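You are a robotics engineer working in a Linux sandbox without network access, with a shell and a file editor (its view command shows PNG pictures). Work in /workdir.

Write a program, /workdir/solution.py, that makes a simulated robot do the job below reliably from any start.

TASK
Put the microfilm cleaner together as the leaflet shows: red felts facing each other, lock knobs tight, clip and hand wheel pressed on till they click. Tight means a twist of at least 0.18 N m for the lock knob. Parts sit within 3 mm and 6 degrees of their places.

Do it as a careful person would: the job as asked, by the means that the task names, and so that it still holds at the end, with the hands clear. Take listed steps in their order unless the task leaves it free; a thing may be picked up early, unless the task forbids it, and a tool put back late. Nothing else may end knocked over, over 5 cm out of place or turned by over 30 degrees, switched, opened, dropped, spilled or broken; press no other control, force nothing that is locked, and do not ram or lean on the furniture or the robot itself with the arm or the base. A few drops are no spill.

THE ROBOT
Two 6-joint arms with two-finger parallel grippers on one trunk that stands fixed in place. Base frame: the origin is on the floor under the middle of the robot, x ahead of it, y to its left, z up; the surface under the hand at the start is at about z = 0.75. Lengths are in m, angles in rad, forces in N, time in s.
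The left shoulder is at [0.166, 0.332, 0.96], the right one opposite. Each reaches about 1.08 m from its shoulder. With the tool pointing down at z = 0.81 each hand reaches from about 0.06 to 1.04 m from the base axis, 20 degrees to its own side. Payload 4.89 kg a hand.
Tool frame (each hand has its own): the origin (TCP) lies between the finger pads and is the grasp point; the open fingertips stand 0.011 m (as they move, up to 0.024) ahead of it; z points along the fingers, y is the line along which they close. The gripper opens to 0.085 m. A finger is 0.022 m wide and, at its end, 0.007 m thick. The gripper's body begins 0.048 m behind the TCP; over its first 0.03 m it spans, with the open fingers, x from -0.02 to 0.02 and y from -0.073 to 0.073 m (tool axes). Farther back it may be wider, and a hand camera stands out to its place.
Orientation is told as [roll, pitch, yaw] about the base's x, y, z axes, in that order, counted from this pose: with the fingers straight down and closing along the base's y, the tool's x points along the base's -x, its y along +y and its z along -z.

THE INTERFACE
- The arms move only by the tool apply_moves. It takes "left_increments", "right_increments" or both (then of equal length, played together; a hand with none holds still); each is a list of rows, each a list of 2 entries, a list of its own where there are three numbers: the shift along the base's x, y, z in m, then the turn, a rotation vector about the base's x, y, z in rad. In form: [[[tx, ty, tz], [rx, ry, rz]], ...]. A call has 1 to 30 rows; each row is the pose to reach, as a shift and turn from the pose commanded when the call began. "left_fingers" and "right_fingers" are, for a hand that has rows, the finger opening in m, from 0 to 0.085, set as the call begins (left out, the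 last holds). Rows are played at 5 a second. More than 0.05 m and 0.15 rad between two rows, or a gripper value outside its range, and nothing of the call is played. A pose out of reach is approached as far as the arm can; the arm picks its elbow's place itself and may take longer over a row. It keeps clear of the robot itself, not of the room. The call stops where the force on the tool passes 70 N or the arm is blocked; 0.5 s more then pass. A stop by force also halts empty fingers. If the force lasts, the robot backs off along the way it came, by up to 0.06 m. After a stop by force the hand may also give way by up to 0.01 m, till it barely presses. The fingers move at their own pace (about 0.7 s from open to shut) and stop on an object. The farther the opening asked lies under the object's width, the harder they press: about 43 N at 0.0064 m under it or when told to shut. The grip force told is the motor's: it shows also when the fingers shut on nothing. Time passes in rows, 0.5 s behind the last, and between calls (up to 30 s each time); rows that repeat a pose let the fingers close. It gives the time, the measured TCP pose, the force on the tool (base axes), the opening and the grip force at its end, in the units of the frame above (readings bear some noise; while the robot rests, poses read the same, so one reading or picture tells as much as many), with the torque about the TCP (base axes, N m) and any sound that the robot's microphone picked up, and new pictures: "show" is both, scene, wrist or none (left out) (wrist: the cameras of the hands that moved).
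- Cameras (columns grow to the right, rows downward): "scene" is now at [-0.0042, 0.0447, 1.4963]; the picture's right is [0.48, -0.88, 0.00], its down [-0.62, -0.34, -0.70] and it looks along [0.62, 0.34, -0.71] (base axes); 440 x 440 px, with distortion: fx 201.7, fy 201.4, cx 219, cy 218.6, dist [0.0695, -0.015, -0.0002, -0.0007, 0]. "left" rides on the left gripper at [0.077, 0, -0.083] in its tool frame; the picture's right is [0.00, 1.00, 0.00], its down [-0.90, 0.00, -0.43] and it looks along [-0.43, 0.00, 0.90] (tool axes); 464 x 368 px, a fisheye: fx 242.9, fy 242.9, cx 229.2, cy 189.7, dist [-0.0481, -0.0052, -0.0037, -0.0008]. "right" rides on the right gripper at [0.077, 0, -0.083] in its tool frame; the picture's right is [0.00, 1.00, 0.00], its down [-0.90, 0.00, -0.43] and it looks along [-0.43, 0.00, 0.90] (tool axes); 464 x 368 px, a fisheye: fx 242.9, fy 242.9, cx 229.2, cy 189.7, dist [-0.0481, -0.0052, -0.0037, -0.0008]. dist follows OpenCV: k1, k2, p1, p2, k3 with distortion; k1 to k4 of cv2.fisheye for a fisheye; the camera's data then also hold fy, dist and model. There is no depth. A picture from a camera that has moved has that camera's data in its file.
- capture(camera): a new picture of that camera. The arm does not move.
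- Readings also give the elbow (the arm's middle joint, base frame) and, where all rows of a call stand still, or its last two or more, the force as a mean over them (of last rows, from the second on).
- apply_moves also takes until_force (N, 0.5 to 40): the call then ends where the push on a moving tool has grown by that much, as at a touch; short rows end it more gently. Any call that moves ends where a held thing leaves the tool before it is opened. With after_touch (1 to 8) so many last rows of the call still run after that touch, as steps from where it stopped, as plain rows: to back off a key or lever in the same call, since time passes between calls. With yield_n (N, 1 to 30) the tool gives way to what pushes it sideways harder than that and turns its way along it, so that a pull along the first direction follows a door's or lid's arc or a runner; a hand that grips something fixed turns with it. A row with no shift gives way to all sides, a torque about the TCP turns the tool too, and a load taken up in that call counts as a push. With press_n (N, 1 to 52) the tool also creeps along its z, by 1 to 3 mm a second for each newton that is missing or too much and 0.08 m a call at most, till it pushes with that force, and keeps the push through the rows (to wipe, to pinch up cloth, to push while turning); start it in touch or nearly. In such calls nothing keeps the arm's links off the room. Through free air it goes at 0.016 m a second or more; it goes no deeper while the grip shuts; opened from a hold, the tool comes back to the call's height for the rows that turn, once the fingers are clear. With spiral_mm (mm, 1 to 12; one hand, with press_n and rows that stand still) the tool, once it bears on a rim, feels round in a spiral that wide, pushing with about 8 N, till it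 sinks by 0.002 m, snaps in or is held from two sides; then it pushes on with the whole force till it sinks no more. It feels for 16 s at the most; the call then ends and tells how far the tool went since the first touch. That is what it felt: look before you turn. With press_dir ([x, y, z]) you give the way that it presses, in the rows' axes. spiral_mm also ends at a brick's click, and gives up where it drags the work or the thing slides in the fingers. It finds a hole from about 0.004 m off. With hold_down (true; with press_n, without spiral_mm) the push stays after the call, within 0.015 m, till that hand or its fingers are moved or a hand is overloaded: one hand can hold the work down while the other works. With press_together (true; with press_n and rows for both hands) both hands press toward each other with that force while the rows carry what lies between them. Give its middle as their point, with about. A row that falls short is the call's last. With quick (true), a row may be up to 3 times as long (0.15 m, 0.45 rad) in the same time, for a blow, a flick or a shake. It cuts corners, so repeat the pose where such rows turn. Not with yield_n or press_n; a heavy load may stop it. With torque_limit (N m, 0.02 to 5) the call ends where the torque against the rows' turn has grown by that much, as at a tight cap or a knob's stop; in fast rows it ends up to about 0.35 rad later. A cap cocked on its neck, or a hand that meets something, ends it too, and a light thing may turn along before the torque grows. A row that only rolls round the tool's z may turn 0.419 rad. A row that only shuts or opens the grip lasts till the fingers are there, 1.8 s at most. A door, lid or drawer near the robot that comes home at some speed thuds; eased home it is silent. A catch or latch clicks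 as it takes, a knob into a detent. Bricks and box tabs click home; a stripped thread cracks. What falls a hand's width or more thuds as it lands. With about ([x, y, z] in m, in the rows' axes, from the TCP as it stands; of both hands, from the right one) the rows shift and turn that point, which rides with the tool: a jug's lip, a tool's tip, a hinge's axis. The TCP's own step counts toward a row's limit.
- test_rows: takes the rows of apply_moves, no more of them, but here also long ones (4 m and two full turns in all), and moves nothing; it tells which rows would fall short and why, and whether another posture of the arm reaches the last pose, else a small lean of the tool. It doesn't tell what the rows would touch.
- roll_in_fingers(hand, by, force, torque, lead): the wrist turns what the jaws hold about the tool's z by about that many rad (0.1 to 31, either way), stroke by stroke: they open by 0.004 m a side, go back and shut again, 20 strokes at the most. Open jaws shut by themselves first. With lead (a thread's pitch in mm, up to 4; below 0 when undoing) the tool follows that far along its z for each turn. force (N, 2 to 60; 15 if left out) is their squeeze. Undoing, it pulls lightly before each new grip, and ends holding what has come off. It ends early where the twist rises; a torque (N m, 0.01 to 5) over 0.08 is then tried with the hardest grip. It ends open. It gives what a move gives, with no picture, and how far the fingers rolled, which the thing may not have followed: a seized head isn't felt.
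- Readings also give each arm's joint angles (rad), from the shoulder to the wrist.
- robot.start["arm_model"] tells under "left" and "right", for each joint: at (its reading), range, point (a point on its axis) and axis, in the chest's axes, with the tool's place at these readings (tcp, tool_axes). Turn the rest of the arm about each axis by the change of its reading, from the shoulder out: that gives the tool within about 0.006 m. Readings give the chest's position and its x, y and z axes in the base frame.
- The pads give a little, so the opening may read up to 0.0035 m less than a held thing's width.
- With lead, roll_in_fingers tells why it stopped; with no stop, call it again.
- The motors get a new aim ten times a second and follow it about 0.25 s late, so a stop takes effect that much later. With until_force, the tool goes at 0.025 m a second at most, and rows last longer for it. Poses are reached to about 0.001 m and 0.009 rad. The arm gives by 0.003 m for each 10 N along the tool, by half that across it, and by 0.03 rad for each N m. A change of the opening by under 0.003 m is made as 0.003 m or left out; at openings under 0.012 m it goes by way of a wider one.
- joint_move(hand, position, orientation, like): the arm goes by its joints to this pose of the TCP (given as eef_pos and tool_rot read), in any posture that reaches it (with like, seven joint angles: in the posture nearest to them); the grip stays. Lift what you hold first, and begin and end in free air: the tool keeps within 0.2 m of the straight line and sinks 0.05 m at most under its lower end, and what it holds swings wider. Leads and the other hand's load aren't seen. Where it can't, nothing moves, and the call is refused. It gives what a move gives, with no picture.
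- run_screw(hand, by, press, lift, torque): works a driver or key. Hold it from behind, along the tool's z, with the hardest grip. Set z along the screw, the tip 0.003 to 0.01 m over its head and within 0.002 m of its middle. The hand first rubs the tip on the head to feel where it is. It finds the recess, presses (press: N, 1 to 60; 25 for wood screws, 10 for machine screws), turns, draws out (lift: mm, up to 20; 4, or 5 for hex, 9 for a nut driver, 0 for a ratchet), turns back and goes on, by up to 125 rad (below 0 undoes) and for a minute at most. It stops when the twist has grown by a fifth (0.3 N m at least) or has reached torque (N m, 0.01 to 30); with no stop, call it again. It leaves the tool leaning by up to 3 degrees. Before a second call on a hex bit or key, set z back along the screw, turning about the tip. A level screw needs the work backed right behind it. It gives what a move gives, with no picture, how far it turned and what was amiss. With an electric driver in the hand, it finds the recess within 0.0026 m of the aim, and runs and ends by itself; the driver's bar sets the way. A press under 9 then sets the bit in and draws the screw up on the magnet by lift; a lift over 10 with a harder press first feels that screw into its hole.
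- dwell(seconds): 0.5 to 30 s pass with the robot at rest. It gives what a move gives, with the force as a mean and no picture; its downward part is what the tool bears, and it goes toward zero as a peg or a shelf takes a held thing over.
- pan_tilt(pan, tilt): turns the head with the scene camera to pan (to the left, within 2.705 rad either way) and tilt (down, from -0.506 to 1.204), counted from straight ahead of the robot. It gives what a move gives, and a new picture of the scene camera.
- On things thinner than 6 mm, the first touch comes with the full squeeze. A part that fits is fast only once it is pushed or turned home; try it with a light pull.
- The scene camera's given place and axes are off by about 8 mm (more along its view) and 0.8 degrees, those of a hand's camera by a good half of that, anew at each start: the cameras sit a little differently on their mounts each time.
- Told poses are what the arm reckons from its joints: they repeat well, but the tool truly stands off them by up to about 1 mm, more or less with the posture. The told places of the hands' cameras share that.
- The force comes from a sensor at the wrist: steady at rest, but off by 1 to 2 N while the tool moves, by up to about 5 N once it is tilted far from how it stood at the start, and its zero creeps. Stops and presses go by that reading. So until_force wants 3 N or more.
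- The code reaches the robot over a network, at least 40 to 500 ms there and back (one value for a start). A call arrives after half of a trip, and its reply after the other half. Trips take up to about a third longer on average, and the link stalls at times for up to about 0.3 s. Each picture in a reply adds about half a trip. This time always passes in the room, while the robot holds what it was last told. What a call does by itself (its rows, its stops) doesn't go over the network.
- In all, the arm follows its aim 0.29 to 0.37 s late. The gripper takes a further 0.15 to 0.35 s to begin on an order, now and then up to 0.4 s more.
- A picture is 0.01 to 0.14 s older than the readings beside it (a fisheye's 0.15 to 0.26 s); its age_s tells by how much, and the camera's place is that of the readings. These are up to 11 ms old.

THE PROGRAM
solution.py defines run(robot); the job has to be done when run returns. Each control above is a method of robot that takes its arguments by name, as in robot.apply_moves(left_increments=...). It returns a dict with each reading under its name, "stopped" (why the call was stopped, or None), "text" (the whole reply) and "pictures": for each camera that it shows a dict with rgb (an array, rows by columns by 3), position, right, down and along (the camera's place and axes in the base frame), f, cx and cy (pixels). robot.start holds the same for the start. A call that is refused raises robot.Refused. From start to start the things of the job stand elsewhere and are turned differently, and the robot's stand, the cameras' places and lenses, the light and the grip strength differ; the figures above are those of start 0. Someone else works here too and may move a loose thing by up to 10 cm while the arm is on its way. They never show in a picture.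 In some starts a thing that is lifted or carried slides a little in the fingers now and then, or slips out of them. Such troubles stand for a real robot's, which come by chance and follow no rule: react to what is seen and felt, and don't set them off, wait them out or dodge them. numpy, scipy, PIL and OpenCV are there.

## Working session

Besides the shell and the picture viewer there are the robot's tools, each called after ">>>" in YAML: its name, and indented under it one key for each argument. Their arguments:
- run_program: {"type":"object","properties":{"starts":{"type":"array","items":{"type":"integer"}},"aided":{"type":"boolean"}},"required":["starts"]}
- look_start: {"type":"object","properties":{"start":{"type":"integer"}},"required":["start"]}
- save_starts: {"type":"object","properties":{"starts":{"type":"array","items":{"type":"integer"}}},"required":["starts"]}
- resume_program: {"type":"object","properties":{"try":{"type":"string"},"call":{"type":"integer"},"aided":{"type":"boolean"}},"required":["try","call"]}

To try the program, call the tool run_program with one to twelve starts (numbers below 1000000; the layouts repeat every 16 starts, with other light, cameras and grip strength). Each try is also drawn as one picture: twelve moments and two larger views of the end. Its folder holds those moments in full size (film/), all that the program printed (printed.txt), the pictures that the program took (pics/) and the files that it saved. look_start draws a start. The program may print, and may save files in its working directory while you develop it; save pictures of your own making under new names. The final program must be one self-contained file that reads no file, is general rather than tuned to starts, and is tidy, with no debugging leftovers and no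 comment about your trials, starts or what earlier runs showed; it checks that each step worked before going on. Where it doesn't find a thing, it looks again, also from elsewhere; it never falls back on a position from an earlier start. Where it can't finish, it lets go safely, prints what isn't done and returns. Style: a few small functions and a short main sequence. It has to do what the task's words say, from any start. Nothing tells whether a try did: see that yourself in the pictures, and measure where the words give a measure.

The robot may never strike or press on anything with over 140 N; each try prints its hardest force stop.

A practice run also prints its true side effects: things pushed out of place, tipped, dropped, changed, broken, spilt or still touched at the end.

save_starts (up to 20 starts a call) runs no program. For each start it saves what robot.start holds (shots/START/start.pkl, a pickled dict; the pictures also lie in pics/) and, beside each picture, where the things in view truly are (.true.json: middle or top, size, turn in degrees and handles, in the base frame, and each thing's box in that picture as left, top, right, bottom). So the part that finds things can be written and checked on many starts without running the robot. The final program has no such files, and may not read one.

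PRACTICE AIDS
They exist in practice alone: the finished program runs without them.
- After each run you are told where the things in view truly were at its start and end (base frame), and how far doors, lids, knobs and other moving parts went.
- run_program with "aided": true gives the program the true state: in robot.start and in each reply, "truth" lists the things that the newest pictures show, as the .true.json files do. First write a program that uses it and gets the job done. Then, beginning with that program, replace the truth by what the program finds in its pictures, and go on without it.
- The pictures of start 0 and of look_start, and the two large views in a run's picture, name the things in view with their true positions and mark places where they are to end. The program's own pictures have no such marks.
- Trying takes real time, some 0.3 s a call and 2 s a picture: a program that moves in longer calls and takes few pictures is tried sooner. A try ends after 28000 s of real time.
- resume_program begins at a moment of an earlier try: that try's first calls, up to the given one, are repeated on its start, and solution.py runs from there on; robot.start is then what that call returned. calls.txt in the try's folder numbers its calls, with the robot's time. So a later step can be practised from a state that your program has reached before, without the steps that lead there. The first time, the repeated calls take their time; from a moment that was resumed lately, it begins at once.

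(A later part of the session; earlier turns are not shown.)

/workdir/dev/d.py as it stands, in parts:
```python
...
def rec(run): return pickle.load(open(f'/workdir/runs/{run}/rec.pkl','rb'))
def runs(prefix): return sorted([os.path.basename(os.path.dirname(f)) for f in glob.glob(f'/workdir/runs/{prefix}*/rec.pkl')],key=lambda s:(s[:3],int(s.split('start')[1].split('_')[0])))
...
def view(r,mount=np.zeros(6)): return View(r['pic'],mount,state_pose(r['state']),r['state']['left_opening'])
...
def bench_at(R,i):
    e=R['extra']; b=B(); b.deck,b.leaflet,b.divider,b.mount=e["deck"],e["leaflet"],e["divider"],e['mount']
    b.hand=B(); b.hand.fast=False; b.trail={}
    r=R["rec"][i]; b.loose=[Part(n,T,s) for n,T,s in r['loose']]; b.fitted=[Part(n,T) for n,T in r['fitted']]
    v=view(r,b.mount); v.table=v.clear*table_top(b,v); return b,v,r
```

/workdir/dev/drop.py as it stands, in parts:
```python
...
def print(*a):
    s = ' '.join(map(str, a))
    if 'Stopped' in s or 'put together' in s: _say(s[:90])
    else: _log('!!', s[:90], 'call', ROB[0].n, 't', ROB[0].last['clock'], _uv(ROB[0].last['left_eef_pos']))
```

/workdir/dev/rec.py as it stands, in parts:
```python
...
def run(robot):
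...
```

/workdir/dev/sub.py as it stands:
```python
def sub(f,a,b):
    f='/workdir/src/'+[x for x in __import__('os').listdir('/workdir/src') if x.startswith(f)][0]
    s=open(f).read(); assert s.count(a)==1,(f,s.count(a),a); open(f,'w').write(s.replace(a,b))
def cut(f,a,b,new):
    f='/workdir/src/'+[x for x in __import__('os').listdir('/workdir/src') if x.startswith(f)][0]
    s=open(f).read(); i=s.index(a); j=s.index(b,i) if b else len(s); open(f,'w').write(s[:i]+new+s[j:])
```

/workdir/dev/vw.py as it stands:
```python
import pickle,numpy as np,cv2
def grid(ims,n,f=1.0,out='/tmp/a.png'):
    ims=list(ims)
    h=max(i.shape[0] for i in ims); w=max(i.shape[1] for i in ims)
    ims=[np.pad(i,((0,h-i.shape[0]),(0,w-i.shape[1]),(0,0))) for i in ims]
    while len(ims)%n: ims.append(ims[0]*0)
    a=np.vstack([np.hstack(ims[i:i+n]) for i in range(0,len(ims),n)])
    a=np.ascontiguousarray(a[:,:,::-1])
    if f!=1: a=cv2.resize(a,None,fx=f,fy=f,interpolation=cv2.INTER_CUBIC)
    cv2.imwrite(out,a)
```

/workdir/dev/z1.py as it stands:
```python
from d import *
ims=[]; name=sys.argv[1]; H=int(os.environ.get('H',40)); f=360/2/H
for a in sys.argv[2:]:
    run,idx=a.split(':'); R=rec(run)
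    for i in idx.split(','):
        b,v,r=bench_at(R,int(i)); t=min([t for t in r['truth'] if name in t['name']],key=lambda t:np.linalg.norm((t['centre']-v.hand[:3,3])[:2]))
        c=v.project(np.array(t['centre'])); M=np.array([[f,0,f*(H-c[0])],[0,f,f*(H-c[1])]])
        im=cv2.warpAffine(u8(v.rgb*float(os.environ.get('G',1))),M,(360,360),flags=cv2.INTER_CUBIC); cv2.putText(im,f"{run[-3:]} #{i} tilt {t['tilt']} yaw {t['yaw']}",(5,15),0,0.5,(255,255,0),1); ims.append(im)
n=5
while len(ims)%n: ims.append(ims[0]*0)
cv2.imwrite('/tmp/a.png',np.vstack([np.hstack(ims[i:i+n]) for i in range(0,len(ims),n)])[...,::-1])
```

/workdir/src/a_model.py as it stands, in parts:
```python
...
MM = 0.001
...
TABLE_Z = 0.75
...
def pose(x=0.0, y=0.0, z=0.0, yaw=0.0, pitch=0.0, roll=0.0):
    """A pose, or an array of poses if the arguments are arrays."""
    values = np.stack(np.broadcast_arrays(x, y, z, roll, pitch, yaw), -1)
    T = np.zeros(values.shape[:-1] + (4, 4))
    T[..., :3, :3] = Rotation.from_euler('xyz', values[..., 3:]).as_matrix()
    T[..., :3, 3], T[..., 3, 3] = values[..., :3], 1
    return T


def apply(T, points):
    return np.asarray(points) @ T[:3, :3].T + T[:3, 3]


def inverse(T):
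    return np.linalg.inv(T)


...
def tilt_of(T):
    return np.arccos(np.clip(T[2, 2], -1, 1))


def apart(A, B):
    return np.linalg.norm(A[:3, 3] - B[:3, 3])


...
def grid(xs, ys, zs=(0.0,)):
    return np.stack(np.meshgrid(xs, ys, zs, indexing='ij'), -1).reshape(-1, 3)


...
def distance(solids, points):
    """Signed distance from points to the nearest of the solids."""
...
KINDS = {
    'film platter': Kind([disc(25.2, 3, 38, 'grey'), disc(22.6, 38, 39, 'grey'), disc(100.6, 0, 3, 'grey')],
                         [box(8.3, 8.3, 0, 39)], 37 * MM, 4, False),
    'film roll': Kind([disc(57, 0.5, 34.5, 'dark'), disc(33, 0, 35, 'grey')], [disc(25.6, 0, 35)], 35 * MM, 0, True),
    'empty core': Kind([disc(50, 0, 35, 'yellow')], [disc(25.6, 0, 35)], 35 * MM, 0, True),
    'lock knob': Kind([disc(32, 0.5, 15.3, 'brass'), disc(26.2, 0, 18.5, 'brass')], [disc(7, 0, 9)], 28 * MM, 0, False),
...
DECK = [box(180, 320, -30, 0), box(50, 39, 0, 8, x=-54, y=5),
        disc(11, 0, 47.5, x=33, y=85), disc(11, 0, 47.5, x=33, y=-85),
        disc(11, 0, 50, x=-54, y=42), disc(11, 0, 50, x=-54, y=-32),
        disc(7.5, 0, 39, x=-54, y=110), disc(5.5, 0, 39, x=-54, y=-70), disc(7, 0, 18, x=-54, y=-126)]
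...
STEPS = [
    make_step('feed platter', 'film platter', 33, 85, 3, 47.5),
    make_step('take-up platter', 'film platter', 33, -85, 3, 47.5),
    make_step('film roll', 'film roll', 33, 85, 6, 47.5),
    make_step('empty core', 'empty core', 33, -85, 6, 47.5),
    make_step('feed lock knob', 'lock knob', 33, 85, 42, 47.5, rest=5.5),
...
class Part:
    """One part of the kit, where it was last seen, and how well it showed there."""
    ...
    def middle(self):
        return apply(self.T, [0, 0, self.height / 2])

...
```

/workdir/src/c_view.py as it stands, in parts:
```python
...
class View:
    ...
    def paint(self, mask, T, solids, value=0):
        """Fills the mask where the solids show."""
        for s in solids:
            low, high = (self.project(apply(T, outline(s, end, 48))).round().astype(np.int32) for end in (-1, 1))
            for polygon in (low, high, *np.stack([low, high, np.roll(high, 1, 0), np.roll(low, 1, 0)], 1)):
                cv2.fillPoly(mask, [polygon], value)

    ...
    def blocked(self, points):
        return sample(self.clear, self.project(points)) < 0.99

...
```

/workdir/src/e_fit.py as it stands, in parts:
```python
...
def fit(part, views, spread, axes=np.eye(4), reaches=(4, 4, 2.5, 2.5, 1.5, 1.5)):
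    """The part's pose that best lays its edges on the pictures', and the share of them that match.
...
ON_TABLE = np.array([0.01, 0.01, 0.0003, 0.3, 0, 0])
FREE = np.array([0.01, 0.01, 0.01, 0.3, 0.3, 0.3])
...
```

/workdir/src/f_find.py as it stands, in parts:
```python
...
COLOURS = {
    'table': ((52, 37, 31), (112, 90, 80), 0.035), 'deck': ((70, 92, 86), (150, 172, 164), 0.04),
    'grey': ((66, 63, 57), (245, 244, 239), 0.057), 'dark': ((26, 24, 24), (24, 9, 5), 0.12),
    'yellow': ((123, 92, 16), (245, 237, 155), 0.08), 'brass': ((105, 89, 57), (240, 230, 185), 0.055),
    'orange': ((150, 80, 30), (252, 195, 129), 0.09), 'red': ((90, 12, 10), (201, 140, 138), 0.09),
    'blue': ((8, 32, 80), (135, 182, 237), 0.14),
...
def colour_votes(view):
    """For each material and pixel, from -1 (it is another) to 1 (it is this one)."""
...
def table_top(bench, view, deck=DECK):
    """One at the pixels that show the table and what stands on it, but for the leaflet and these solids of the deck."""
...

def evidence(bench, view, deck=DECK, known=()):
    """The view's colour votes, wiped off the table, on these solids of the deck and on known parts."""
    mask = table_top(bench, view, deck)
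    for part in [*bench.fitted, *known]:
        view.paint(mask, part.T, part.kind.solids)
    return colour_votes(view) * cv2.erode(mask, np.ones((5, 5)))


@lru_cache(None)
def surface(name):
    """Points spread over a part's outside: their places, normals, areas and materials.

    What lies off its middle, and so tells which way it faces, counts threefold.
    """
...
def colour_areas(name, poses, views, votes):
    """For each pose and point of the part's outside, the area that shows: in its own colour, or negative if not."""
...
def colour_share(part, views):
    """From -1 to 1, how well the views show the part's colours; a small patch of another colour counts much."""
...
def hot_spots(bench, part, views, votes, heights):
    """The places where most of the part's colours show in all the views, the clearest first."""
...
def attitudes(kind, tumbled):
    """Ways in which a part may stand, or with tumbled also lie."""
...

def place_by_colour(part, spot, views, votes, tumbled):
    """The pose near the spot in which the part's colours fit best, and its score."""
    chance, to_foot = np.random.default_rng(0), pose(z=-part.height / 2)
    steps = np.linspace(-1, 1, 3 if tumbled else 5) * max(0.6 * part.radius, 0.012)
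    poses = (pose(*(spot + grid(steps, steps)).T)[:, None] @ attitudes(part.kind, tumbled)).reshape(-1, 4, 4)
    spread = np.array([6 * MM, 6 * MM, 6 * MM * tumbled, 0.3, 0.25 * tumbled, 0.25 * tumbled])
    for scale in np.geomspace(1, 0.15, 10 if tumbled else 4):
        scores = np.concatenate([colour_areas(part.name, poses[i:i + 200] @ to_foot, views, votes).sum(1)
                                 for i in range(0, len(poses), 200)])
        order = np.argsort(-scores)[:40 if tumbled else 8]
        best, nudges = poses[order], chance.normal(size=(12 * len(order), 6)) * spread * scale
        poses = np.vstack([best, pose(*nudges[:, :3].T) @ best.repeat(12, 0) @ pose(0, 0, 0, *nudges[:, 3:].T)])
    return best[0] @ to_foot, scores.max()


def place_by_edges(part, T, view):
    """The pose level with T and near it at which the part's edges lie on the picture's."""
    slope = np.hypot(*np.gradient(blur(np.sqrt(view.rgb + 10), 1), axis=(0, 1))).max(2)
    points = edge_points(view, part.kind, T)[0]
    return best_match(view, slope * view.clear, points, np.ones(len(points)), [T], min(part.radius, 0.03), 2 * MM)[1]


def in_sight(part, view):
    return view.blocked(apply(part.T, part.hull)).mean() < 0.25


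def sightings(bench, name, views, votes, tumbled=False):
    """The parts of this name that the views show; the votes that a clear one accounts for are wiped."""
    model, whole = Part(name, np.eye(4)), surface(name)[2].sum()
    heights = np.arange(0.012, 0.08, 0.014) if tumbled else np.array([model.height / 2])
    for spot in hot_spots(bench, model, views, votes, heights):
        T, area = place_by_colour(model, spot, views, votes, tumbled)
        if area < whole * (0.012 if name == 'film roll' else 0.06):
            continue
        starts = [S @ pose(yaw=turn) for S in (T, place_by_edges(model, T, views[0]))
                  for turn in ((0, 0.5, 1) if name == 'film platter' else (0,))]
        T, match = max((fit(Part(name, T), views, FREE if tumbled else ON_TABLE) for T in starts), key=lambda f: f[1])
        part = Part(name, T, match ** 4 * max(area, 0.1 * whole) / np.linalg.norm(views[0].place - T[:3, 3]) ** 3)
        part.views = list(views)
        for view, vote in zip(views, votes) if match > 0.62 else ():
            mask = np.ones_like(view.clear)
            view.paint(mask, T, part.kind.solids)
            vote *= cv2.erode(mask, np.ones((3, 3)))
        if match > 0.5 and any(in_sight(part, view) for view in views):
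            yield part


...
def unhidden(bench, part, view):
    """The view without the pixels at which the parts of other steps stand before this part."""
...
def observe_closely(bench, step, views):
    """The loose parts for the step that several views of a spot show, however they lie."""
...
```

```bash
cd /workdir && cat > dev/k2.py <<'E'
"""observe_closely on recorded triples: hits, misses, ghosts.  python3 dev/k2.py RUNPREFIX..."""
from d import *
import re
from multiprocessing import Pool
def one(run):
    R=rec(run); out=[]; seen=Counter()
    for l in open(f'runs/{run}/log.txt'):
        m=re.match(r'    in place (.*) 3 None #(\d+)',l)
        if not m: continue
        step=[s for s in STEPS if s.words==m[1]][0]; n=int(m[2]); seen[m[1]]+=1
        if seen[m[1]]>int(os.environ.get('N',5)): continue
        if os.environ.get('ONLY') and f'{run[-3:]}:{n}' not in os.environ['ONLY'].split(','): continue
        V=[bench_at(R,k)[1] for k in range(n-2,n+1)]; b,_,r=bench_at(R,n)
        for k,(nm,T,G) in r['trail'].items():
            b.trail[k]=([p for p in b.loose if p.name==nm and apart(p.T,T)<1e-4]+[Part(nm,T)])[0]
        truth={tuple(np.round(t['centre'],2)):t for k in range(n-2,n+1) for t in R['rec'][k]['truth'] if t['name']==step.name}.values()
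        truth=[t for t in truth if not any(np.linalg.norm(p.middle()-t['centre'])<0.008 for p in b.fitted)]
        t0=time.time(); F=observe_closely(b,step,V); uv=lambda c:np.round(apply(inverse(b.deck),c)*1e3).astype(int).tolist()
        near=lambda p,t:np.linalg.norm(p.middle()-t['centre'])<0.012
        vis=[t for t in truth if sum(not v.blocked(np.array([t['centre']]))[0] for v in V)>1]
        out.append((f'{run[-3:]}:{n}',step.words,sum(any(near(p,t) for p in F) for t in truth),[(uv(t['centre']),t['tilt']) for t in vis if not any(near(p,t) for p in F)],
                    [(uv(p.middle()),round(fit(p,V,ON_TABLE)[1],2),round(float(colour_share(p,V)),2)) for p in F if not any(near(p,t) for t in truth)],time.time()-t0))
    return out
A=sum(Pool(2).map(one,[r for p in sys.argv[1:] for r in runs(p)],1),[])
for a in A:
    if a[3] or a[4]: print(a[0],a[1],'MISS '+str(a[3]) if a[3] else '','GHOST '+str(a[4]) if a[4] else '')
print(len(A),'hits',sum(a[2] for a in A),'miss',sum(len(a[3]) for a in A),'ghost',sum(len(a[4]) for a in A),'cpu',round(np.mean([a[5] for a in A]),1))
E
time python3 dev/k2.py 022
```

```text
112:131 guide roller  GHOST [([-71, 299, -10], 0.77, 0.89)]
129:20 feed platter MISS [([-18, 68, 42], 29)] GHOST [([-2, 73, 9], 0.63, 0.97)]
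130:49 film roll MISS [([78, -139, 20], 6)] 
130:57 film roll MISS [([78, -139, 20], 6)] 
130:64 film roll MISS [([78, -139, 20], 6)] 
130:115 near felt MISS [([-69, -277, -20], 90)] 
131:65 take-up lock knob  GHOST [([123, 349, -19], 0.67, 1.0)]
131:77 take-up lock knob MISS [([31, -42, 21], 89)] 
131:85 take-up lock knob MISS [([31, -42, 21], 89)] 
131:96 take-up lock knob MISS [([31, -42, 21], 89)] 
131:104 take-up lock knob MISS [([31, -42, 21], 89)] 
133:25 take-up platter MISS [([43, -122, 45], 37)] 
134:47 film roll  GHOST [([-59, 34, -40], 0.7, -0.05), ([-93, 101, -47], 0.71, 0.08), ([-54, -119, -54], 0.46, -0.1)]
134:50 film roll  GHOST [([-60, 9, -29], 0.59, -0.05)]
134:53 film roll  GHOST [([-64, 117, -49], 0.43, -0.1)]
135:30 take-up platter MISS [([11, 39, 42], 30)] 
135:75 take-up lock knob MISS [([-183, -233, -15], 89)] 
135:164 guide roller MISS [([12, 120, 26], 0)] 
135:172 guide roller MISS [([12, 120, 26], 0)] 
135:175 guide roller MISS [([12, 120, 26], 0)] 
135:178 guide roller MISS [([12, 120, 26], 0)] 
135:181 guide roller MISS [([12, 120, 26], 0)] 
108 hits 85 miss 17 ghost 8 cpu 1.5
real	1m39.389s
user	2m48.585s
sys	0m2.088s
```

```bash
cd /workdir && cp -r src /tmp/src_022 && cd dev && python3 - <<'E'
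from sub import *
sub('f',"""def evidence(bench, view, deck=DECK, known=()):
    \"\"\"The view's colour votes, wiped off the table, on these solids of the deck and on known parts.\"\"\"
    mask = table_top(bench, view, deck)
    for part in [*bench.fitted, *known]:
        view.paint(mask, part.T, part.kind.solids)
    return colour_votes(view) * cv2.erode(mask, np.ones((5, 5)))
""","""def evidence(bench, view, deck=DECK, known=()):
    \"\"\"The view's colour votes, wiped off the table, on these solids of the deck and on known parts.

    Something may lie on a platter's plate: any other colour than its grey is kept there.
    \"\"\"
    mask = table_top(bench, view, deck)
    plates = np.ones_like(mask)
    for part, s in ((part, s) for part in [*bench.fitted, *known] for s in part.kind.solids):
        view.paint(plates if s.round and s.half[0] > 0.04 else mask, part.T, [s])
    votes, off_plate = colour_votes(view) * cv2.erode(mask, np.ones((5, 5))), cv2.erode(plates, np.ones((5, 5)))
    coloured = np.array([name != 'grey' for name in COLOURS])[:, None, None]
    return np.where(off_plate > 0, votes, votes.clip(0) * coloured)
""")
sub('f',"""        if match > 0.5 and any(in_sight(part, view) for view in views):""","""        if match > 0.5 and any(in_sight(part, view) for view in views) and sunk(bench, part) < 0.008:""")
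sub('f',"""def sightings(""","""def sunk(bench, part):
    \"\"\"How deep the part would lie in the table or the deck.\"\"\"
    hull = apply(part.T, part.hull)
    return max(TABLE_Z - hull[:, 2].min(), -distance(DECK[:1], apply(inverse(bench.deck), hull)).min())


def sightings(""")
E
cd .. && time python3 dev/k2.py 022; H=60 python3 dev/z1.py guide 022_start135:162,163,164 ; cp /tmp/a.png /tmp/b.png; H=90 python3 dev/z1.py platter 022_start129:18,19,20 022_start133:23,24,25 022_start135:28,29,30; python3 -c "
import cv2,numpy as np; cv2.imwrite('/tmp/a.png',np.vstack([cv2.imread('/tmp/b.png'),cv2.imread('/tmp/a.png')]))"
```

```text
112:131 guide roller  GHOST [([-71, 299, -10], 0.77, 0.89)]
129:20 feed platter MISS [([-18, 68, 42], 29)] 
130:49 film roll MISS [([78, -139, 20], 6)] 
130:64 film roll MISS [([78, -139, 20], 6)] 
130:115 near felt MISS [([-69, -277, -20], 90)] 
131:65 take-up lock knob  GHOST [([123, 349, -19], 0.67, 1.0)]
131:77 take-up lock knob MISS [([31, -42, 21], 89)] 
131:85 take-up lock knob MISS [([31, -42, 21], 89)] 
131:96 take-up lock knob MISS [([31, -42, 21], 89)] 
131:104 take-up lock knob MISS [([31, -42, 21], 89)] 
133:25 take-up platter MISS [([43, -122, 45], 37)] 
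135:30 take-up platter MISS [([11, 39, 42], 30)] 
135:75 take-up lock knob MISS [([-183, -233, -15], 89)] 
135:164 guide roller MISS [([12, 120, 26], 0)] 
135:172 guide roller MISS [([12, 120, 26], 0)] 
135:175 guide roller MISS [([12, 120, 26], 0)] 
135:178 guide roller MISS [([12, 120, 26], 0)] 
135:181 guide roller MISS [([12, 120, 26], 0)] 
108 hits 86 miss 16 ghost 2 cpu 1.9
real	2m0.302s
user	3m3.870s
sys	0m2.619s
```

View /tmp/a.png

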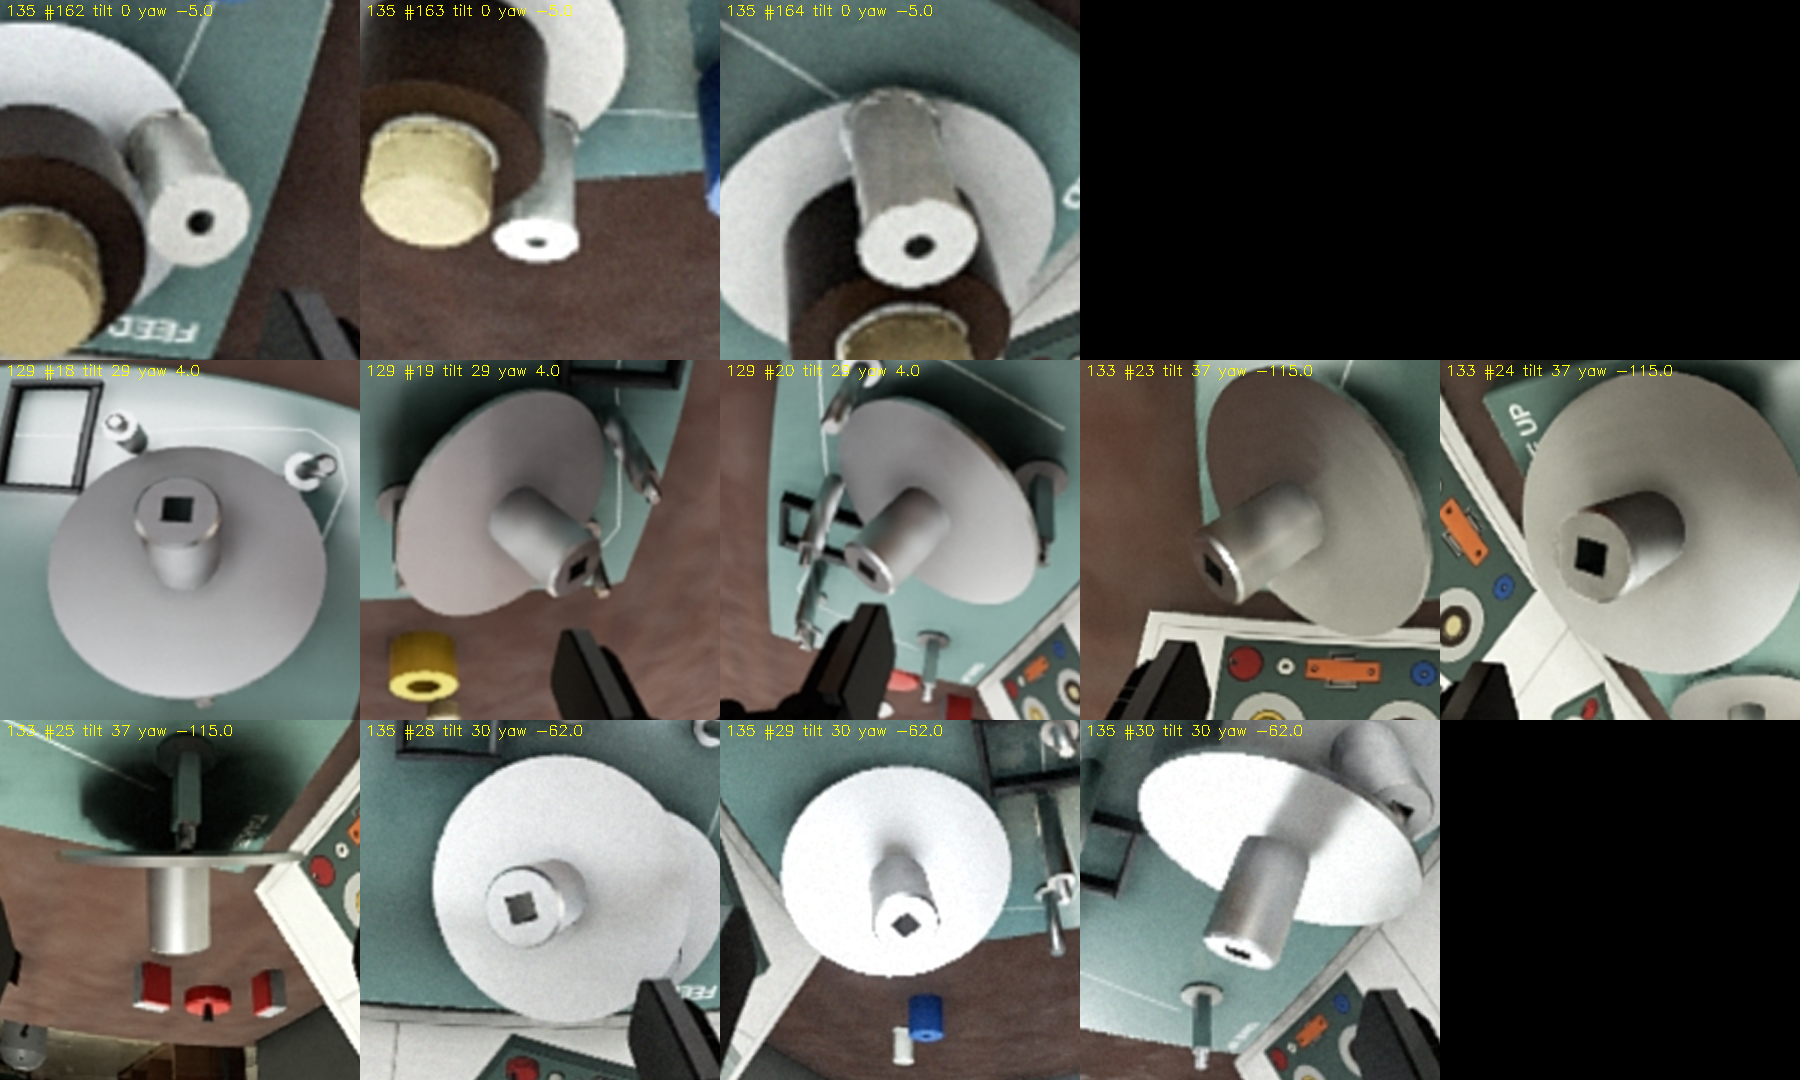

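```bash
cd /workdir/dev && python3 - <<'E'
from sub import *
cut('f',"def evidence(","@lru_cache(None)\ndef surface",'''def evidence(bench, view, deck=DECK, known=()):
    """The view's colour votes, wiped off the table and on these solids of the deck.

    Where a known part shows, only votes for other colours than its own are kept: something may stand before it.
    """
    votes = colour_votes(view) * cv2.erode(table_top(bench, view, deck), np.ones((5, 5)))
    for part in [*bench.fitted, *known]:
        for s in part.kind.solids:
            mask = np.zeros_like(view.clear)
            view.paint(mask, part.T, [s], 1)
            covered = cv2.dilate(mask, np.ones((5, 5))) > 0
            votes[:, covered] = votes[:, covered].clip(0) * [[name != s.colour] for name in COLOURS]
    return votes


''')
E
cd .. && time python3 dev/k2.py 022; H=50 python3 dev/z1.py knob 022_start131:75,76,77,83,84 ; cp /tmp/a.png /tmp/b.png; H=90 python3 dev/z1.py "film roll" 022_start130:47,48,49,62,63; python3 -c "
import cv2,numpy as np; cv2.imwrite('/tmp/a.png',np.vstack([cv2.imread('/tmp/b.png'),cv2.imread('/tmp/a.png')]))"
```

```text
112:131 guide roller  GHOST [([-71, 299, -10], 0.77, 0.89)]
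129:20 feed platter MISS [([-18, 68, 42], 29)] 
130:49 film roll MISS [([78, -139, 20], 6)] 
130:57 film roll MISS [([78, -139, 20], 6)] 
130:64 film roll MISS [([78, -139, 20], 6)] 
130:115 near felt MISS [([-69, -277, -20], 90)] 
131:65 take-up lock knob  GHOST [([123, 349, -19], 0.67, 1.0)]
131:77 take-up lock knob MISS [([31, -42, 21], 89)] 
131:96 take-up lock knob MISS [([31, -42, 21], 89)] 
133:25 take-up platter MISS [([43, -122, 45], 37)] 
135:30 take-up platter MISS [([11, 39, 42], 30)] 
135:75 take-up lock knob MISS [([-183, -233, -15], 89)] 
135:164 guide roller MISS [([12, 120, 26], 0)] 
135:172 guide roller MISS [([12, 120, 26], 0)] 
135:175 guide roller MISS [([12, 120, 26], 0)] 
135:178 guide roller MISS [([12, 120, 26], 0)] 
135:181 guide roller MISS [([12, 120, 26], 0)] 
108 hits 87 miss 15 ghost 2 cpu 1.8
real	1m57.633s
user	3m10.824s
sys	0m2.262s
```

View /tmp/a.png

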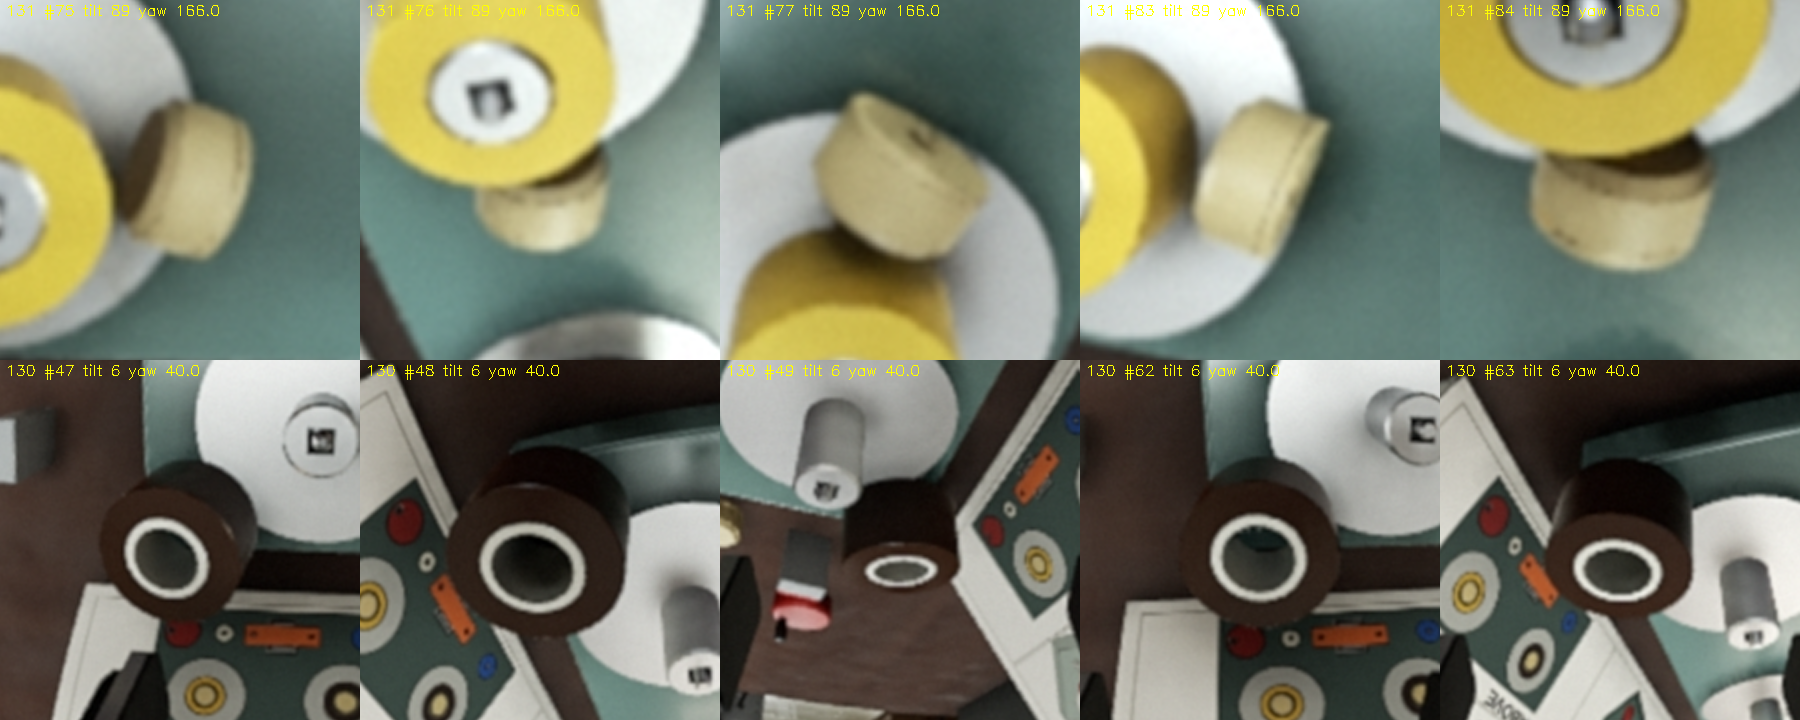

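```bash
cd /workdir && cat > dev/k3.py <<'E'
from d import *
for a in sys.argv[1:]:
    s,n,name=a.split(':'); n=int(n); R=rec(runs(s)[0]); name=[k for k in KINDS if name in k][0]
    V=[bench_at(R,k)[1] for k in range(n-2,n+1)]; b,_,r=bench_at(R,n); uv=lambda c:np.round(apply(inverse(b.deck),c)*1e3).astype(int).tolist()
    b.trail=dict(enumerate(b.fitted))
    for p in b.fitted: p.step=p
    print(a,[(uv(t['centre']),t['tilt']) for t in r['truth'] if t['name']==name])
    votes=[evidence(b,v,DECK[1:]) for v in V]; model=Part(name,np.eye(4)); whole=surface(name)[2].sum()
    for spot in hot_spots(b,model,V,votes,np.arange(0.012,0.08,0.014)):
        T,area=place_by_colour(model,spot,V,votes,True); p=Part(name,T)
        U=[unhidden(b,p,v) for v in V]
        F=[fit(Part(name,S),W,FREE) for W in (V,U) for S in (T,place_by_edges(model,T,V[0]))]
        print('  ',uv(spot),'->',uv(p.middle()),round(np.degrees(tilt_of(T))),'area',round(area/whole,3),[(uv(Part(name,S).middle()),round(np.degrees(tilt_of(S))),round(m,2)) for S,m in F])
E
python3 dev/k3.py 022_start131:77:knob 022_start130:49:"film roll" 022_start130:64:"film roll" 022_start135:164:guide 022_start135:178:guide 022_start129:20:platter 022_start133:25:platter 022_start135:30:platter 022_start130:115:felt
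```

```text
022_start131:77:knob [([31, -42, 21], 89), ([33, 85, 51], 0)]
   [32, -38, 24] -> [31, -41, 24] 11 area 0.197 [([30, -41, 23], 4, 0.46), ([30, -40, 22], 3, 0.45), ([30, -41, 23], 5, 0.46), ([30, -41, 23], 6, 0.46)]
   [44, -74, -18] -> [31, -42, 21] 9 area 0.191 [([30, -40, 22], 6, 0.43), ([30, -40, 22], 6, 0.43), ([31, -40, 22], 7, 0.45), ([31, -40, 22], 7, 0.45)]
   [38, -2, -4] -> [31, -42, 22] 24 area 0.198 [([31, -41, 21], 18, 0.39), ([31, -41, 21], 18, 0.39), ([31, -40, 21], 20, 0.48), ([31, -40, 21], 20, 0.48)]
022_start130:49:film roll [([78, -139, 20], 6)]
   [80, -158, -4] -> [81, -157, -20] 68 area 0.13 [([83, -157, -18], 55, 0.16), ([112, -153, -20], 67, 0.3), ([84, -157, -18], 55, 0.12), ([112, -153, -20], 67, 0.32)]
   [-10, 4, -18] -> [-16, 3, -46] 10 area 0.012 [([-14, 3, -36], 11, 0.14), ([-47, 8, -42], 2, 0.26), ([-14, 4, -38], 23, 0.15), ([-47, 8, -42], 2, 0.26)]
   [92, -110, -4] -> [82, -150, -2] 42 area 0.127 [([84, -150, -2], 35, 0.22), ([93, -150, 2], 49, 0.2), ([84, -150, -2], 35, 0.21), ([94, -149, -1], 48, 0.21)]
   [38, -188, 38] -> [79, -148, 5] 49 area 0.117 [([80, -145, 8], 36, 0.23), ([86, -146, 14], 60, 0.27), ([80, -145, 8], 35, 0.24), ([86, -145, 14], 60, 0.26)]
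   [-16, -152, -18] -> [-13, -154, -64] 63 area 0.034 [([-13, -153, -65], 62, 0.13), ([15, -184, -73], 55, 0.1), ([-3, -149, -64], 65, 0.32), ([13, -176, -74], 39, 0.07)]
022_start130:64:film roll [([78, -139, 20], 6)]
   [80, -146, -4] -> [91, -147, -26] 48 area 0.133 [([94, -144, -23], 45, 0.19), ([70, -136, -23], 54, 0.19), ([95, -145, -23], 45, 0.21), ([70, -136, -23], 54, 0.19)]
   [38, -224, -4] -> [75, -161, -17] 87 area 0.107 [([70, -165, -10], 84, 0.2), ([101, -140, -14], 89, 0.2), ([73, -163, -14], 86, 0.1), ([101, -140, -14], 89, 0.19)]
   [92, -98, 10] -> [84, -150, -21] 127 area 0.13 [([85, -146, -15], 129, 0.17), ([105, -142, -29], 121, 0.23), ([88, -148, -21], 123, 0.14), ([104, -142, -25], 120, 0.24)]
   [-16, -146, -18] -> [-9, -151, -56] 48 area 0.039 [([-11, -150, -57], 45, 0.12), ([26, -148, -52], 54, 0.21), ([-6, -142, -61], 43, 0.12), ([26, -143, -57], 42, 0.2)]
   [92, -194, -18] -> [89, -147, -29] 129 area 0.133 [([91, -145, -23], 135, 0.16), ([103, -148, -23], 115, 0.42), ([91, -145, -23], 137, 0.16), ([106, -147, -27], 115, 0.44)]
022_start135:164:guide [([12, 120, 26], 0)]
   [14, 130, 38] -> [16, 124, 33] 98 area 0.073 [([17, 125, 31], 102, 0.38), ([13, 112, 36], 97, 0.3), ([16, 125, 31], 102, 0.37), ([14, 112, 34], 94, 0.3)]
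   [-76, 46, 38] -> [-64, 34, 34] 42 area 0.024 [([-65, 34, 35], 30, 0.18), ([-66, 40, 33], 38, 0.23), ([-66, 34, 36], 29, 0.19), ([-66, 38, 31], 38, 0.27)]
   [20, 166, 10] -> [15, 122, 35] 103 area 0.073 [([14, 125, 32], 101, 0.35), ([24, 131, 36], 106, 0.22), ([14, 125, 32], 101, 0.38), ([27, 130, 36], 103, 0.25)]
   [26, 214, -18] -> [38, 262, -41] 39 area 0.013 [([35, 258, -43], 35, 0.25), ([35, 258, -42], 34, 0.25), ([35, 258, -43], 33, 0.21), ([35, 258, -43], 33, 0.21)]
   [-76, 148, 24] -> [-57, 112, 26] 27 area 0.005 [([-57, 113, 25], 31, 0.2), ([-48, 108, 29], 25, 0.26), ([-56, 113, 25], 30, 0.18), ([-49, 108, 26], 23, 0.2)]
022_start135:178:guide [([12, 120, 26], 0)]
   [-88, -56, -18] -> [-79, -24, -35] 22 area -0.067 [([-79, -21, -38], 13, 0.26), ([-73, -12, -30], 23, 0.25), ([-79, -22, -37], 14, 0.27), ([-74, -12, -27], 28, 0.29)]
   [-88, -20, -18] -> [-45, -4, 15] 53 area 0.001 [([-42, 1, 10], 57, 0.17), ([-42, -6, 12], 48, 0.2), ([-48, 0, 8], 59, 0.51), ([-54, -11, 20], 31, 0.52)]
   [-88, 34, -18] -> [-57, 15, 13] 39 area 0.001 [([-56, 17, 11], 36, 0.39), ([-60, 10, 16], 36, 0.28), ([-60, 14, 19], 37, 0.72), ([-64, 8, 8], 29, 0.57)]
   [-88, 70, -18] -> [-85, 85, -36] 54 area -0.028 [([-91, 75, -27], 63, 0.23), ([-89, 99, -34], 57, 0.24), ([-91, 75, -27], 63, 0.23), ([-89, 99, -34], 57, 0.24)]
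022_start129:20:platter [([-18, 68, 42], 29), ([3, -371, -10], 0)]
   [-4, 76, 24] -> [-1, 73, 8] 153 area 0.291 [([-2, 72, 10], 151, 0.58), ([-2, 73, 9], 151, 0.58), ([-2, 72, 10], 151, 0.58), ([-2, 73, 9], 151, 0.58)]
   [-52, 142, -18] -> [-3, 73, 2] 158 area 0.284 [([-2, 73, 9], 151, 0.62), ([-22, 68, 0], 160, 0.19), ([-2, 73, 9], 151, 0.62), ([-22, 68, 0], 160, 0.19)]
   [8, 4, -18] -> [-5, 72, 0] 169 area 0.28 [([-5, 73, 3], 166, 0.36), ([-24, 66, -1], 168, 0.2), ([-5, 73, 3], 166, 0.36), ([-24, 66, -1], 168, 0.2)]
   [-76, 70, -18] -> [-5, 73, 3] 163 area 0.286 [([-5, 73, 4], 166, 0.38), ([-23, 67, 0], 167, 0.19), ([-5, 73, 4], 166, 0.38), ([-23, 67, 0], 167, 0.19)]
   [20, 148, -18] -> [-9, 80, -7] 154 area 0.262 [([-8, 77, -9], 156, 0.2), ([-17, 70, -3], 149, 0.21), ([-8, 77, -9], 156, 0.2), ([-17, 70, -3], 149, 0.21)]
022_start133:25:platter [([34, 85, 22], 0), ([43, -122, 45], 37)]
   [50, -122, 38] -> [45, -117, 28] 44 area 0.18 [([43, -119, 32], 41, 0.2), ([64, -125, 29], 44, 0.2), ([43, -119, 32], 41, 0.2), ([64, -125, 29], 44, 0.2)]
   [-28, -128, -18] -> [36, -93, 4] 139 area 0.15 [([40, -95, 5], 139, 0.32), ([41, -113, 7], 140, 0.22), ([40, -95, 5], 139, 0.32), ([41, -113, 7], 140, 0.22)]
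   [98, -68, -18] -> [47, -114, 2] 49 area 0.174 [([45, -113, 2], 52, 0.16), ([75, -131, 0], 54, 0.23), ([45, -113, 2], 52, 0.16), ([75, -131, 0], 54, 0.23)]
   [8, -62, -18] -> [48, -112, 2] 50 area 0.17 [([46, -113, 2], 52, 0.19), ([79, -131, 2], 57, 0.22), ([46, -113, 2], 52, 0.19), ([79, -131, 2], 57, 0.22)]
   [86, 4, -18] -> [110, -61, -26] 108 area 0.072 [([110, -65, -30], 115, 0.13), ([122, -53, -29], 114, 0.19), ([110, -65, -30], 115, 0.13), ([122, -53, -29], 114, 0.19)]
022_start135:30:platter [([11, 39, 42], 30), ([34, 85, 22], 0)]
   [-4, 28, -4] -> [28, 44, -16] 156 area 0.152 [([29, 48, -16], 156, 0.27), ([25, 47, -16], 162, 0.24), ([27, 48, -17], 158, 0.31), ([24, 47, -16], 162, 0.33)]
   [68, 22, -4] -> [25, 47, -12] 161 area 0.153 [([24, 49, -13], 165, 0.27), ([21, 49, -14], 171, 0.26), ([24, 47, -16], 162, 0.31), ([20, 50, -15], 171, 0.33)]
   [-70, -26, 38] -> [-4, 22, 26] 78 area 0.115 [([-1, 23, 24], 84, 0.15), ([1, 26, 28], 77, 0.21), ([-1, 23, 24], 84, 0.16), ([1, 26, 28], 77, 0.21)]
   [-76, 94, -18] -> [-9, 44, 7] 61 area 0.125 [([-11, 47, 8], 64, 0.19), ([-12, 49, 10], 58, 0.22), ([-11, 47, 8], 60, 0.22), ([-12, 49, 10], 58, 0.23)]
   [38, -44, -18] -> [27, 25, -25] 141 area 0.129 [([26, 23, -25], 137, 0.11), ([24, 31, -25], 141, 0.13), ([26, 25, -23], 136, 0.11), ([24, 33, -27], 145, 0.16)]
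022_start130:115:felt [([-69, -277, -20], 90), ([-45, 5, 20], 0)]
   [-70, -278, -18] -> [-67, -278, -18] 96 area 0.128 [([-67, -278, -18], 106, 0.5), ([-67, -278, -18], 106, 0.5), ([-67, -278, -18], 106, 0.5), ([-67, -278, -18], 106, 0.5)]
   [50, -320, -18] -> [59, -318, -29] 49 area 0.327 [([55, -318, -27], 63, 0.36), ([49, -321, -21], 70, 0.33), ([55, -318, -27], 63, 0.36), ([49, -321, -21], 70, 0.33)]
   [20, -296, 10] -> [54, -319, -23] 52 area 0.307 [([49, -319, -18], 57, 0.37), ([49, -322, -20], 64, 0.46), ([49, -319, -18], 57, 0.37), ([49, -322, -20], 64, 0.46)]
   [-4, -326, 24] -> [35, -323, -10] 78 area 0.163 [([41, -325, -10], 79, 0.37), ([56, -320, -19], 84, 0.4), ([41, -325, -10], 79, 0.37), ([56, -320, -19], 84, 0.4)]
   [-94, -248, 38] -> [-72, -272, -8] 71 area 0.053 [([-73, -270, -7], 77, 0.25), ([-72, -269, -5], 75, 0.23), ([-73, -270, -7], 77, 0.25), ([-72, -269, -5], 75, 0.23)]
```

```bash
cd /workdir && cp src/f_find.py /tmp/f_before.py && cd dev && python3 - <<'E'
from sub import *
cut('f',"def place_by_colour(","def place_by_edges(",'''def place_by_colour(part, spot, views, votes, tumbled):
    """Poses near the spot in which the part's colours fit well, the best first, and the area that this one shows."""
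    def areas(poses):
        flat = poses.reshape(-1, 4, 4) @ to_foot
        shown = np.concatenate([colour_areas(part.name, flat[i:i + 200], views, votes).sum(1)
                                for i in range(0, len(flat), 200)])
        return shown.reshape(poses.shape[:2])

    def best_of_each(poses):
        near = np.mean([(np.linalg.norm(view.place - spot) / np.linalg.norm(view.place - poses[..., :3, 3], axis=-1)) ** 2
                        for view in views], 0)
        scores = areas(poses) * near
        order = np.argsort(-scores.max(1))[:40 if tumbled else 8]
        return poses[order, scores.argmax(1)[order]]

    chance, to_foot = np.random.default_rng(0), pose(z=-part.height / 2)
    steps = np.linspace(-1, 1, 3 if tumbled else 5) * max(0.6 * part.radius, 0.012)
    best = best_of_each(pose(*(spot + grid(steps, steps)).T) @ attitudes(part.kind, tumbled)[:, None])
    spread = np.array([6 * MM, 6 * MM, 6 * MM * tumbled, 0.3, 0.15 * tumbled, 0.15 * tumbled])
    for scale in np.geomspace(1, 0.2, 9 if tumbled else 3):
        nudges = np.moveaxis(chance.normal(size=(len(best), 13, 6)) * spread * scale * (np.arange(13) > 0)[:, None], -1, 0)
        best = best_of_each(pose(*nudges[:3]) @ best[:, None] @ pose(0, 0, 0, *nudges[3:]))
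    return best @ to_foot, areas(best[:1, None]).max()


''')
sub('f',"""        T, area = place_by_colour(model, spot, views, votes, tumbled)
""","""        poses, area = place_by_colour(model, spot, views, votes, tumbled)
        T = poses[0]
""")
sub('f',"""        T, match = max((fit(Part(name, T), views, FREE if""","""        starts += list(poses[1:int(__import__('os').environ.get('K', 1))]) if tumbled else []
        T, match = max((fit(Part(name, T), views, FREE if""")
E
cd .. && sed -i 's/values = np.stack(np.broadcast_arrays(x, y, z, roll, pitch, yaw), -1)/&/; s/T\[..., :3, :3\] = Rotation.from_euler(.xyz., values\[..., 3:\]).as_matrix()/T[..., :3, :3] = Rotation.from_euler('"'xyz'"', values[..., 3:].reshape(-1, 3)).as_matrix().reshape(T[..., :3, :3].shape)/' src/a_model.py && grep -n from_euler src/a_model.py && time K=1 python3 dev/k2.py 022; time K=16 python3 dev/k2.py 022
```

```text
38:    T[..., :3, :3] = Rotation.from_euler('xyz', values[..., 3:].reshape(-1, 3)).as_matrix().reshape(T[..., :3, :3].shape)
112:131 guide roller  GHOST [([-71, 299, -10], 0.77, 0.89)]
129:20 feed platter MISS [([-18, 68, 42], 29)] 
131:65 take-up lock knob  GHOST [([123, 349, -19], 0.67, 1.0)]
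131:77 take-up lock knob MISS [([31, -42, 21], 89)] 
131:85 take-up lock knob MISS [([31, -42, 21], 89)] 
131:96 take-up lock knob MISS [([31, -42, 21], 89)] 
135:30 take-up platter MISS [([11, 39, 42], 30)] 
135:75 take-up lock knob MISS [([-183, -233, -15], 89)] 
135:105 near felt  GHOST [([154, -341, -12], 0.5, 0.28)]
135:164 guide roller MISS [([12, 120, 26], 0)] 
135:172 guide roller MISS [([12, 120, 26], 0)] 
135:175 guide roller MISS [([12, 120, 26], 0)] 
135:178 guide roller MISS [([12, 120, 26], 0)] 
135:181 guide roller MISS [([12, 120, 26], 0)] 
108 hits 91 miss 11 ghost 3 cpu 1.7
112:20 feed platter  GHOST [([32, 198, 49], 0.51, 0.86)]
112:131 guide roller  GHOST [([-71, 299, -10], 0.77, 0.89)]
131:65 take-up lock knob  GHOST [([123, 349, -19], 0.67, 1.0)]
131:77 take-up lock knob MISS [([31, -42, 21], 89)] 
131:85 take-up lock knob MISS [([31, -42, 21], 89)] 
135:30 take-up platter MISS [([11, 39, 42], 30)] 
135:105 near felt  GHOST [([146, -338, -12], 0.62, 0.15)]
135:110 near felt  GHOST [([145, -335, -14], 0.51, 0.36)]
135:172 guide roller MISS [([12, 120, 26], 0)] 
135:175 guide roller MISS [([12, 120, 26], 0)] 
135:178 guide roller MISS [([12, 120, 26], 0)] 
135:181 guide roller MISS [([12, 120, 26], 0)] 
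108 hits 95 miss 7 ghost 5 cpu 2.4
real	1m45.503s
user	3m0.324s
sys	0m2.249s

real	2m25.160s
user	4m15.212s
sys	0m2.381s
```

```bash
cd /workdir && python3 - <<'E'
s=open('dev/k2.py').read()
s=s.replace(",time.time()-t0))",",time.time()-t0,[(step.name,round(fit(p,V,FREE)[1],2),round(float(colour_share(p,V)),2),round(min(np.linalg.norm(p.middle()-t['centre']) for t in truth)*1e3,1),round(min(abs(np.degrees(np.arccos(abs(p.T[2,2])))-min(t['tilt'],180-t['tilt'])) for t in truth))) for p in F if any(near(p,t) for t in truth)]))")
s+='''
H=[h for a in A for h in a[6]]
for n in KINDS:
    X=np.array([h[1:] for h in H if h[0]==n]+[(1,1,0,0)]); print(n,len(X)-1,'min',X[:,:2].min(0),'sum',np.sort(X[:,:2].sum(1))[:4],'err',np.sort(X[:,2])[-3:],'tilt',np.sort(X[:,3])[-3:])
'''
s=s.replace("fit(p,V,ON_TABLE)[1],2),round(float(colour_share(p,V)),2)) for p in F if not","fit(p,V,FREE)[1],2),round(float(colour_share(p,V)),2),[uv(t['centre']) for t in truth]) for p in F if not")
open('dev/k2.py','w').write(s)
E
time K=40 python3 dev/k2.py 022 021
```

```text
/workdir/dev/k2.py:22: RuntimeWarning: invalid value encountered in arccos
  [(uv(p.middle()),round(fit(p,V,FREE)[1],2),round(float(colour_share(p,V)),2),[uv(t['centre']) for t in truth]) for p in F if not any(near(p,t) for t in truth)],time.time()-t0,[(step.name,round(fit(p,V,FREE)[1],2),round(float(colour_share(p,V)),2),round(min(np.linalg.norm(p.middle()-t['centre']) for t in truth)*1e3,1),round(min(abs(np.degrees(np.arccos(abs(p.T[2,2])))-min(t['tilt'],180-t['tilt'])) for t in truth))) for p in F if any(near(p,t) for t in truth)]))
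/workdir/dev/k2.py:22: RuntimeWarning: invalid value encountered in arccos
  [(uv(p.middle()),round(fit(p,V,FREE)[1],2),round(float(colour_share(p,V)),2),[uv(t['centre']) for t in truth]) for p in F if not any(near(p,t) for t in truth)],time.time()-t0,[(step.name,round(fit(p,V,FREE)[1],2),round(float(colour_share(p,V)),2),round(min(np.linalg.norm(p.middle()-t['centre']) for t in truth)*1e3,1),round(min(abs(np.degrees(np.arccos(abs(p.T[2,2])))-min(t['tilt'],180-t['tilt'])) for t in truth))) for p in F if any(near(p,t) for t in truth)]))
multiprocessing.pool.RemoteTraceback: 
"""
Traceback (most recent call last):
  File "/workdir/dev/k2.py", line 22, in one
    [(uv(p.middle()),round(fit(p,V,FREE)[1],2),round(float(colour_share(p,V)),2),[uv(t['centre']) for t in truth]) for p in F if not any(near(p,t) for t in truth)],time.time()-t0,[(step.name,round(fit(p,V,FREE)[1],2),round(float(colour_share(p,V)),2),round(min(np.linalg.norm(p.middle()-t['centre']) for t in truth)*1e3,1),round(min(abs(np.degrees(np.arccos(abs(p.T[2,2])))-min(t['tilt'],180-t['tilt'])) for t in truth))) for p in F if any(near(p,t) for t in truth)]))
                                                                                                                                                                                                                                                                                                                                   ~~~~~^^^^^^^^^^^^^^^^^^^^^^^^^^^^^^^^^^^^^^^^^^^^^^^^^^^^^^^^^^^^^^^^^^^^^^^^^^^^^^^^^^^^^^^^^^^^
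ValueError: cannot convert float NaN to integer
"""

The above exception was the direct cause of the following exception:

Traceback (most recent call last):
  File "/workdir/dev/k2.py", line 24, in <module>
    A=sum(Pool(2).map(one,[r for p in sys.argv[1:] for r in runs(p)],1),[])
          ~~~~~~~~~~~^^^^^^^^^^^^^^^^^^^^^^^^^^^^^^^^^^^^^^^^^^^^^^^^^^
ValueError: cannot convert float NaN to integer

real	3m25.066s
user	6m26.735s
sys	0m2.630s
```

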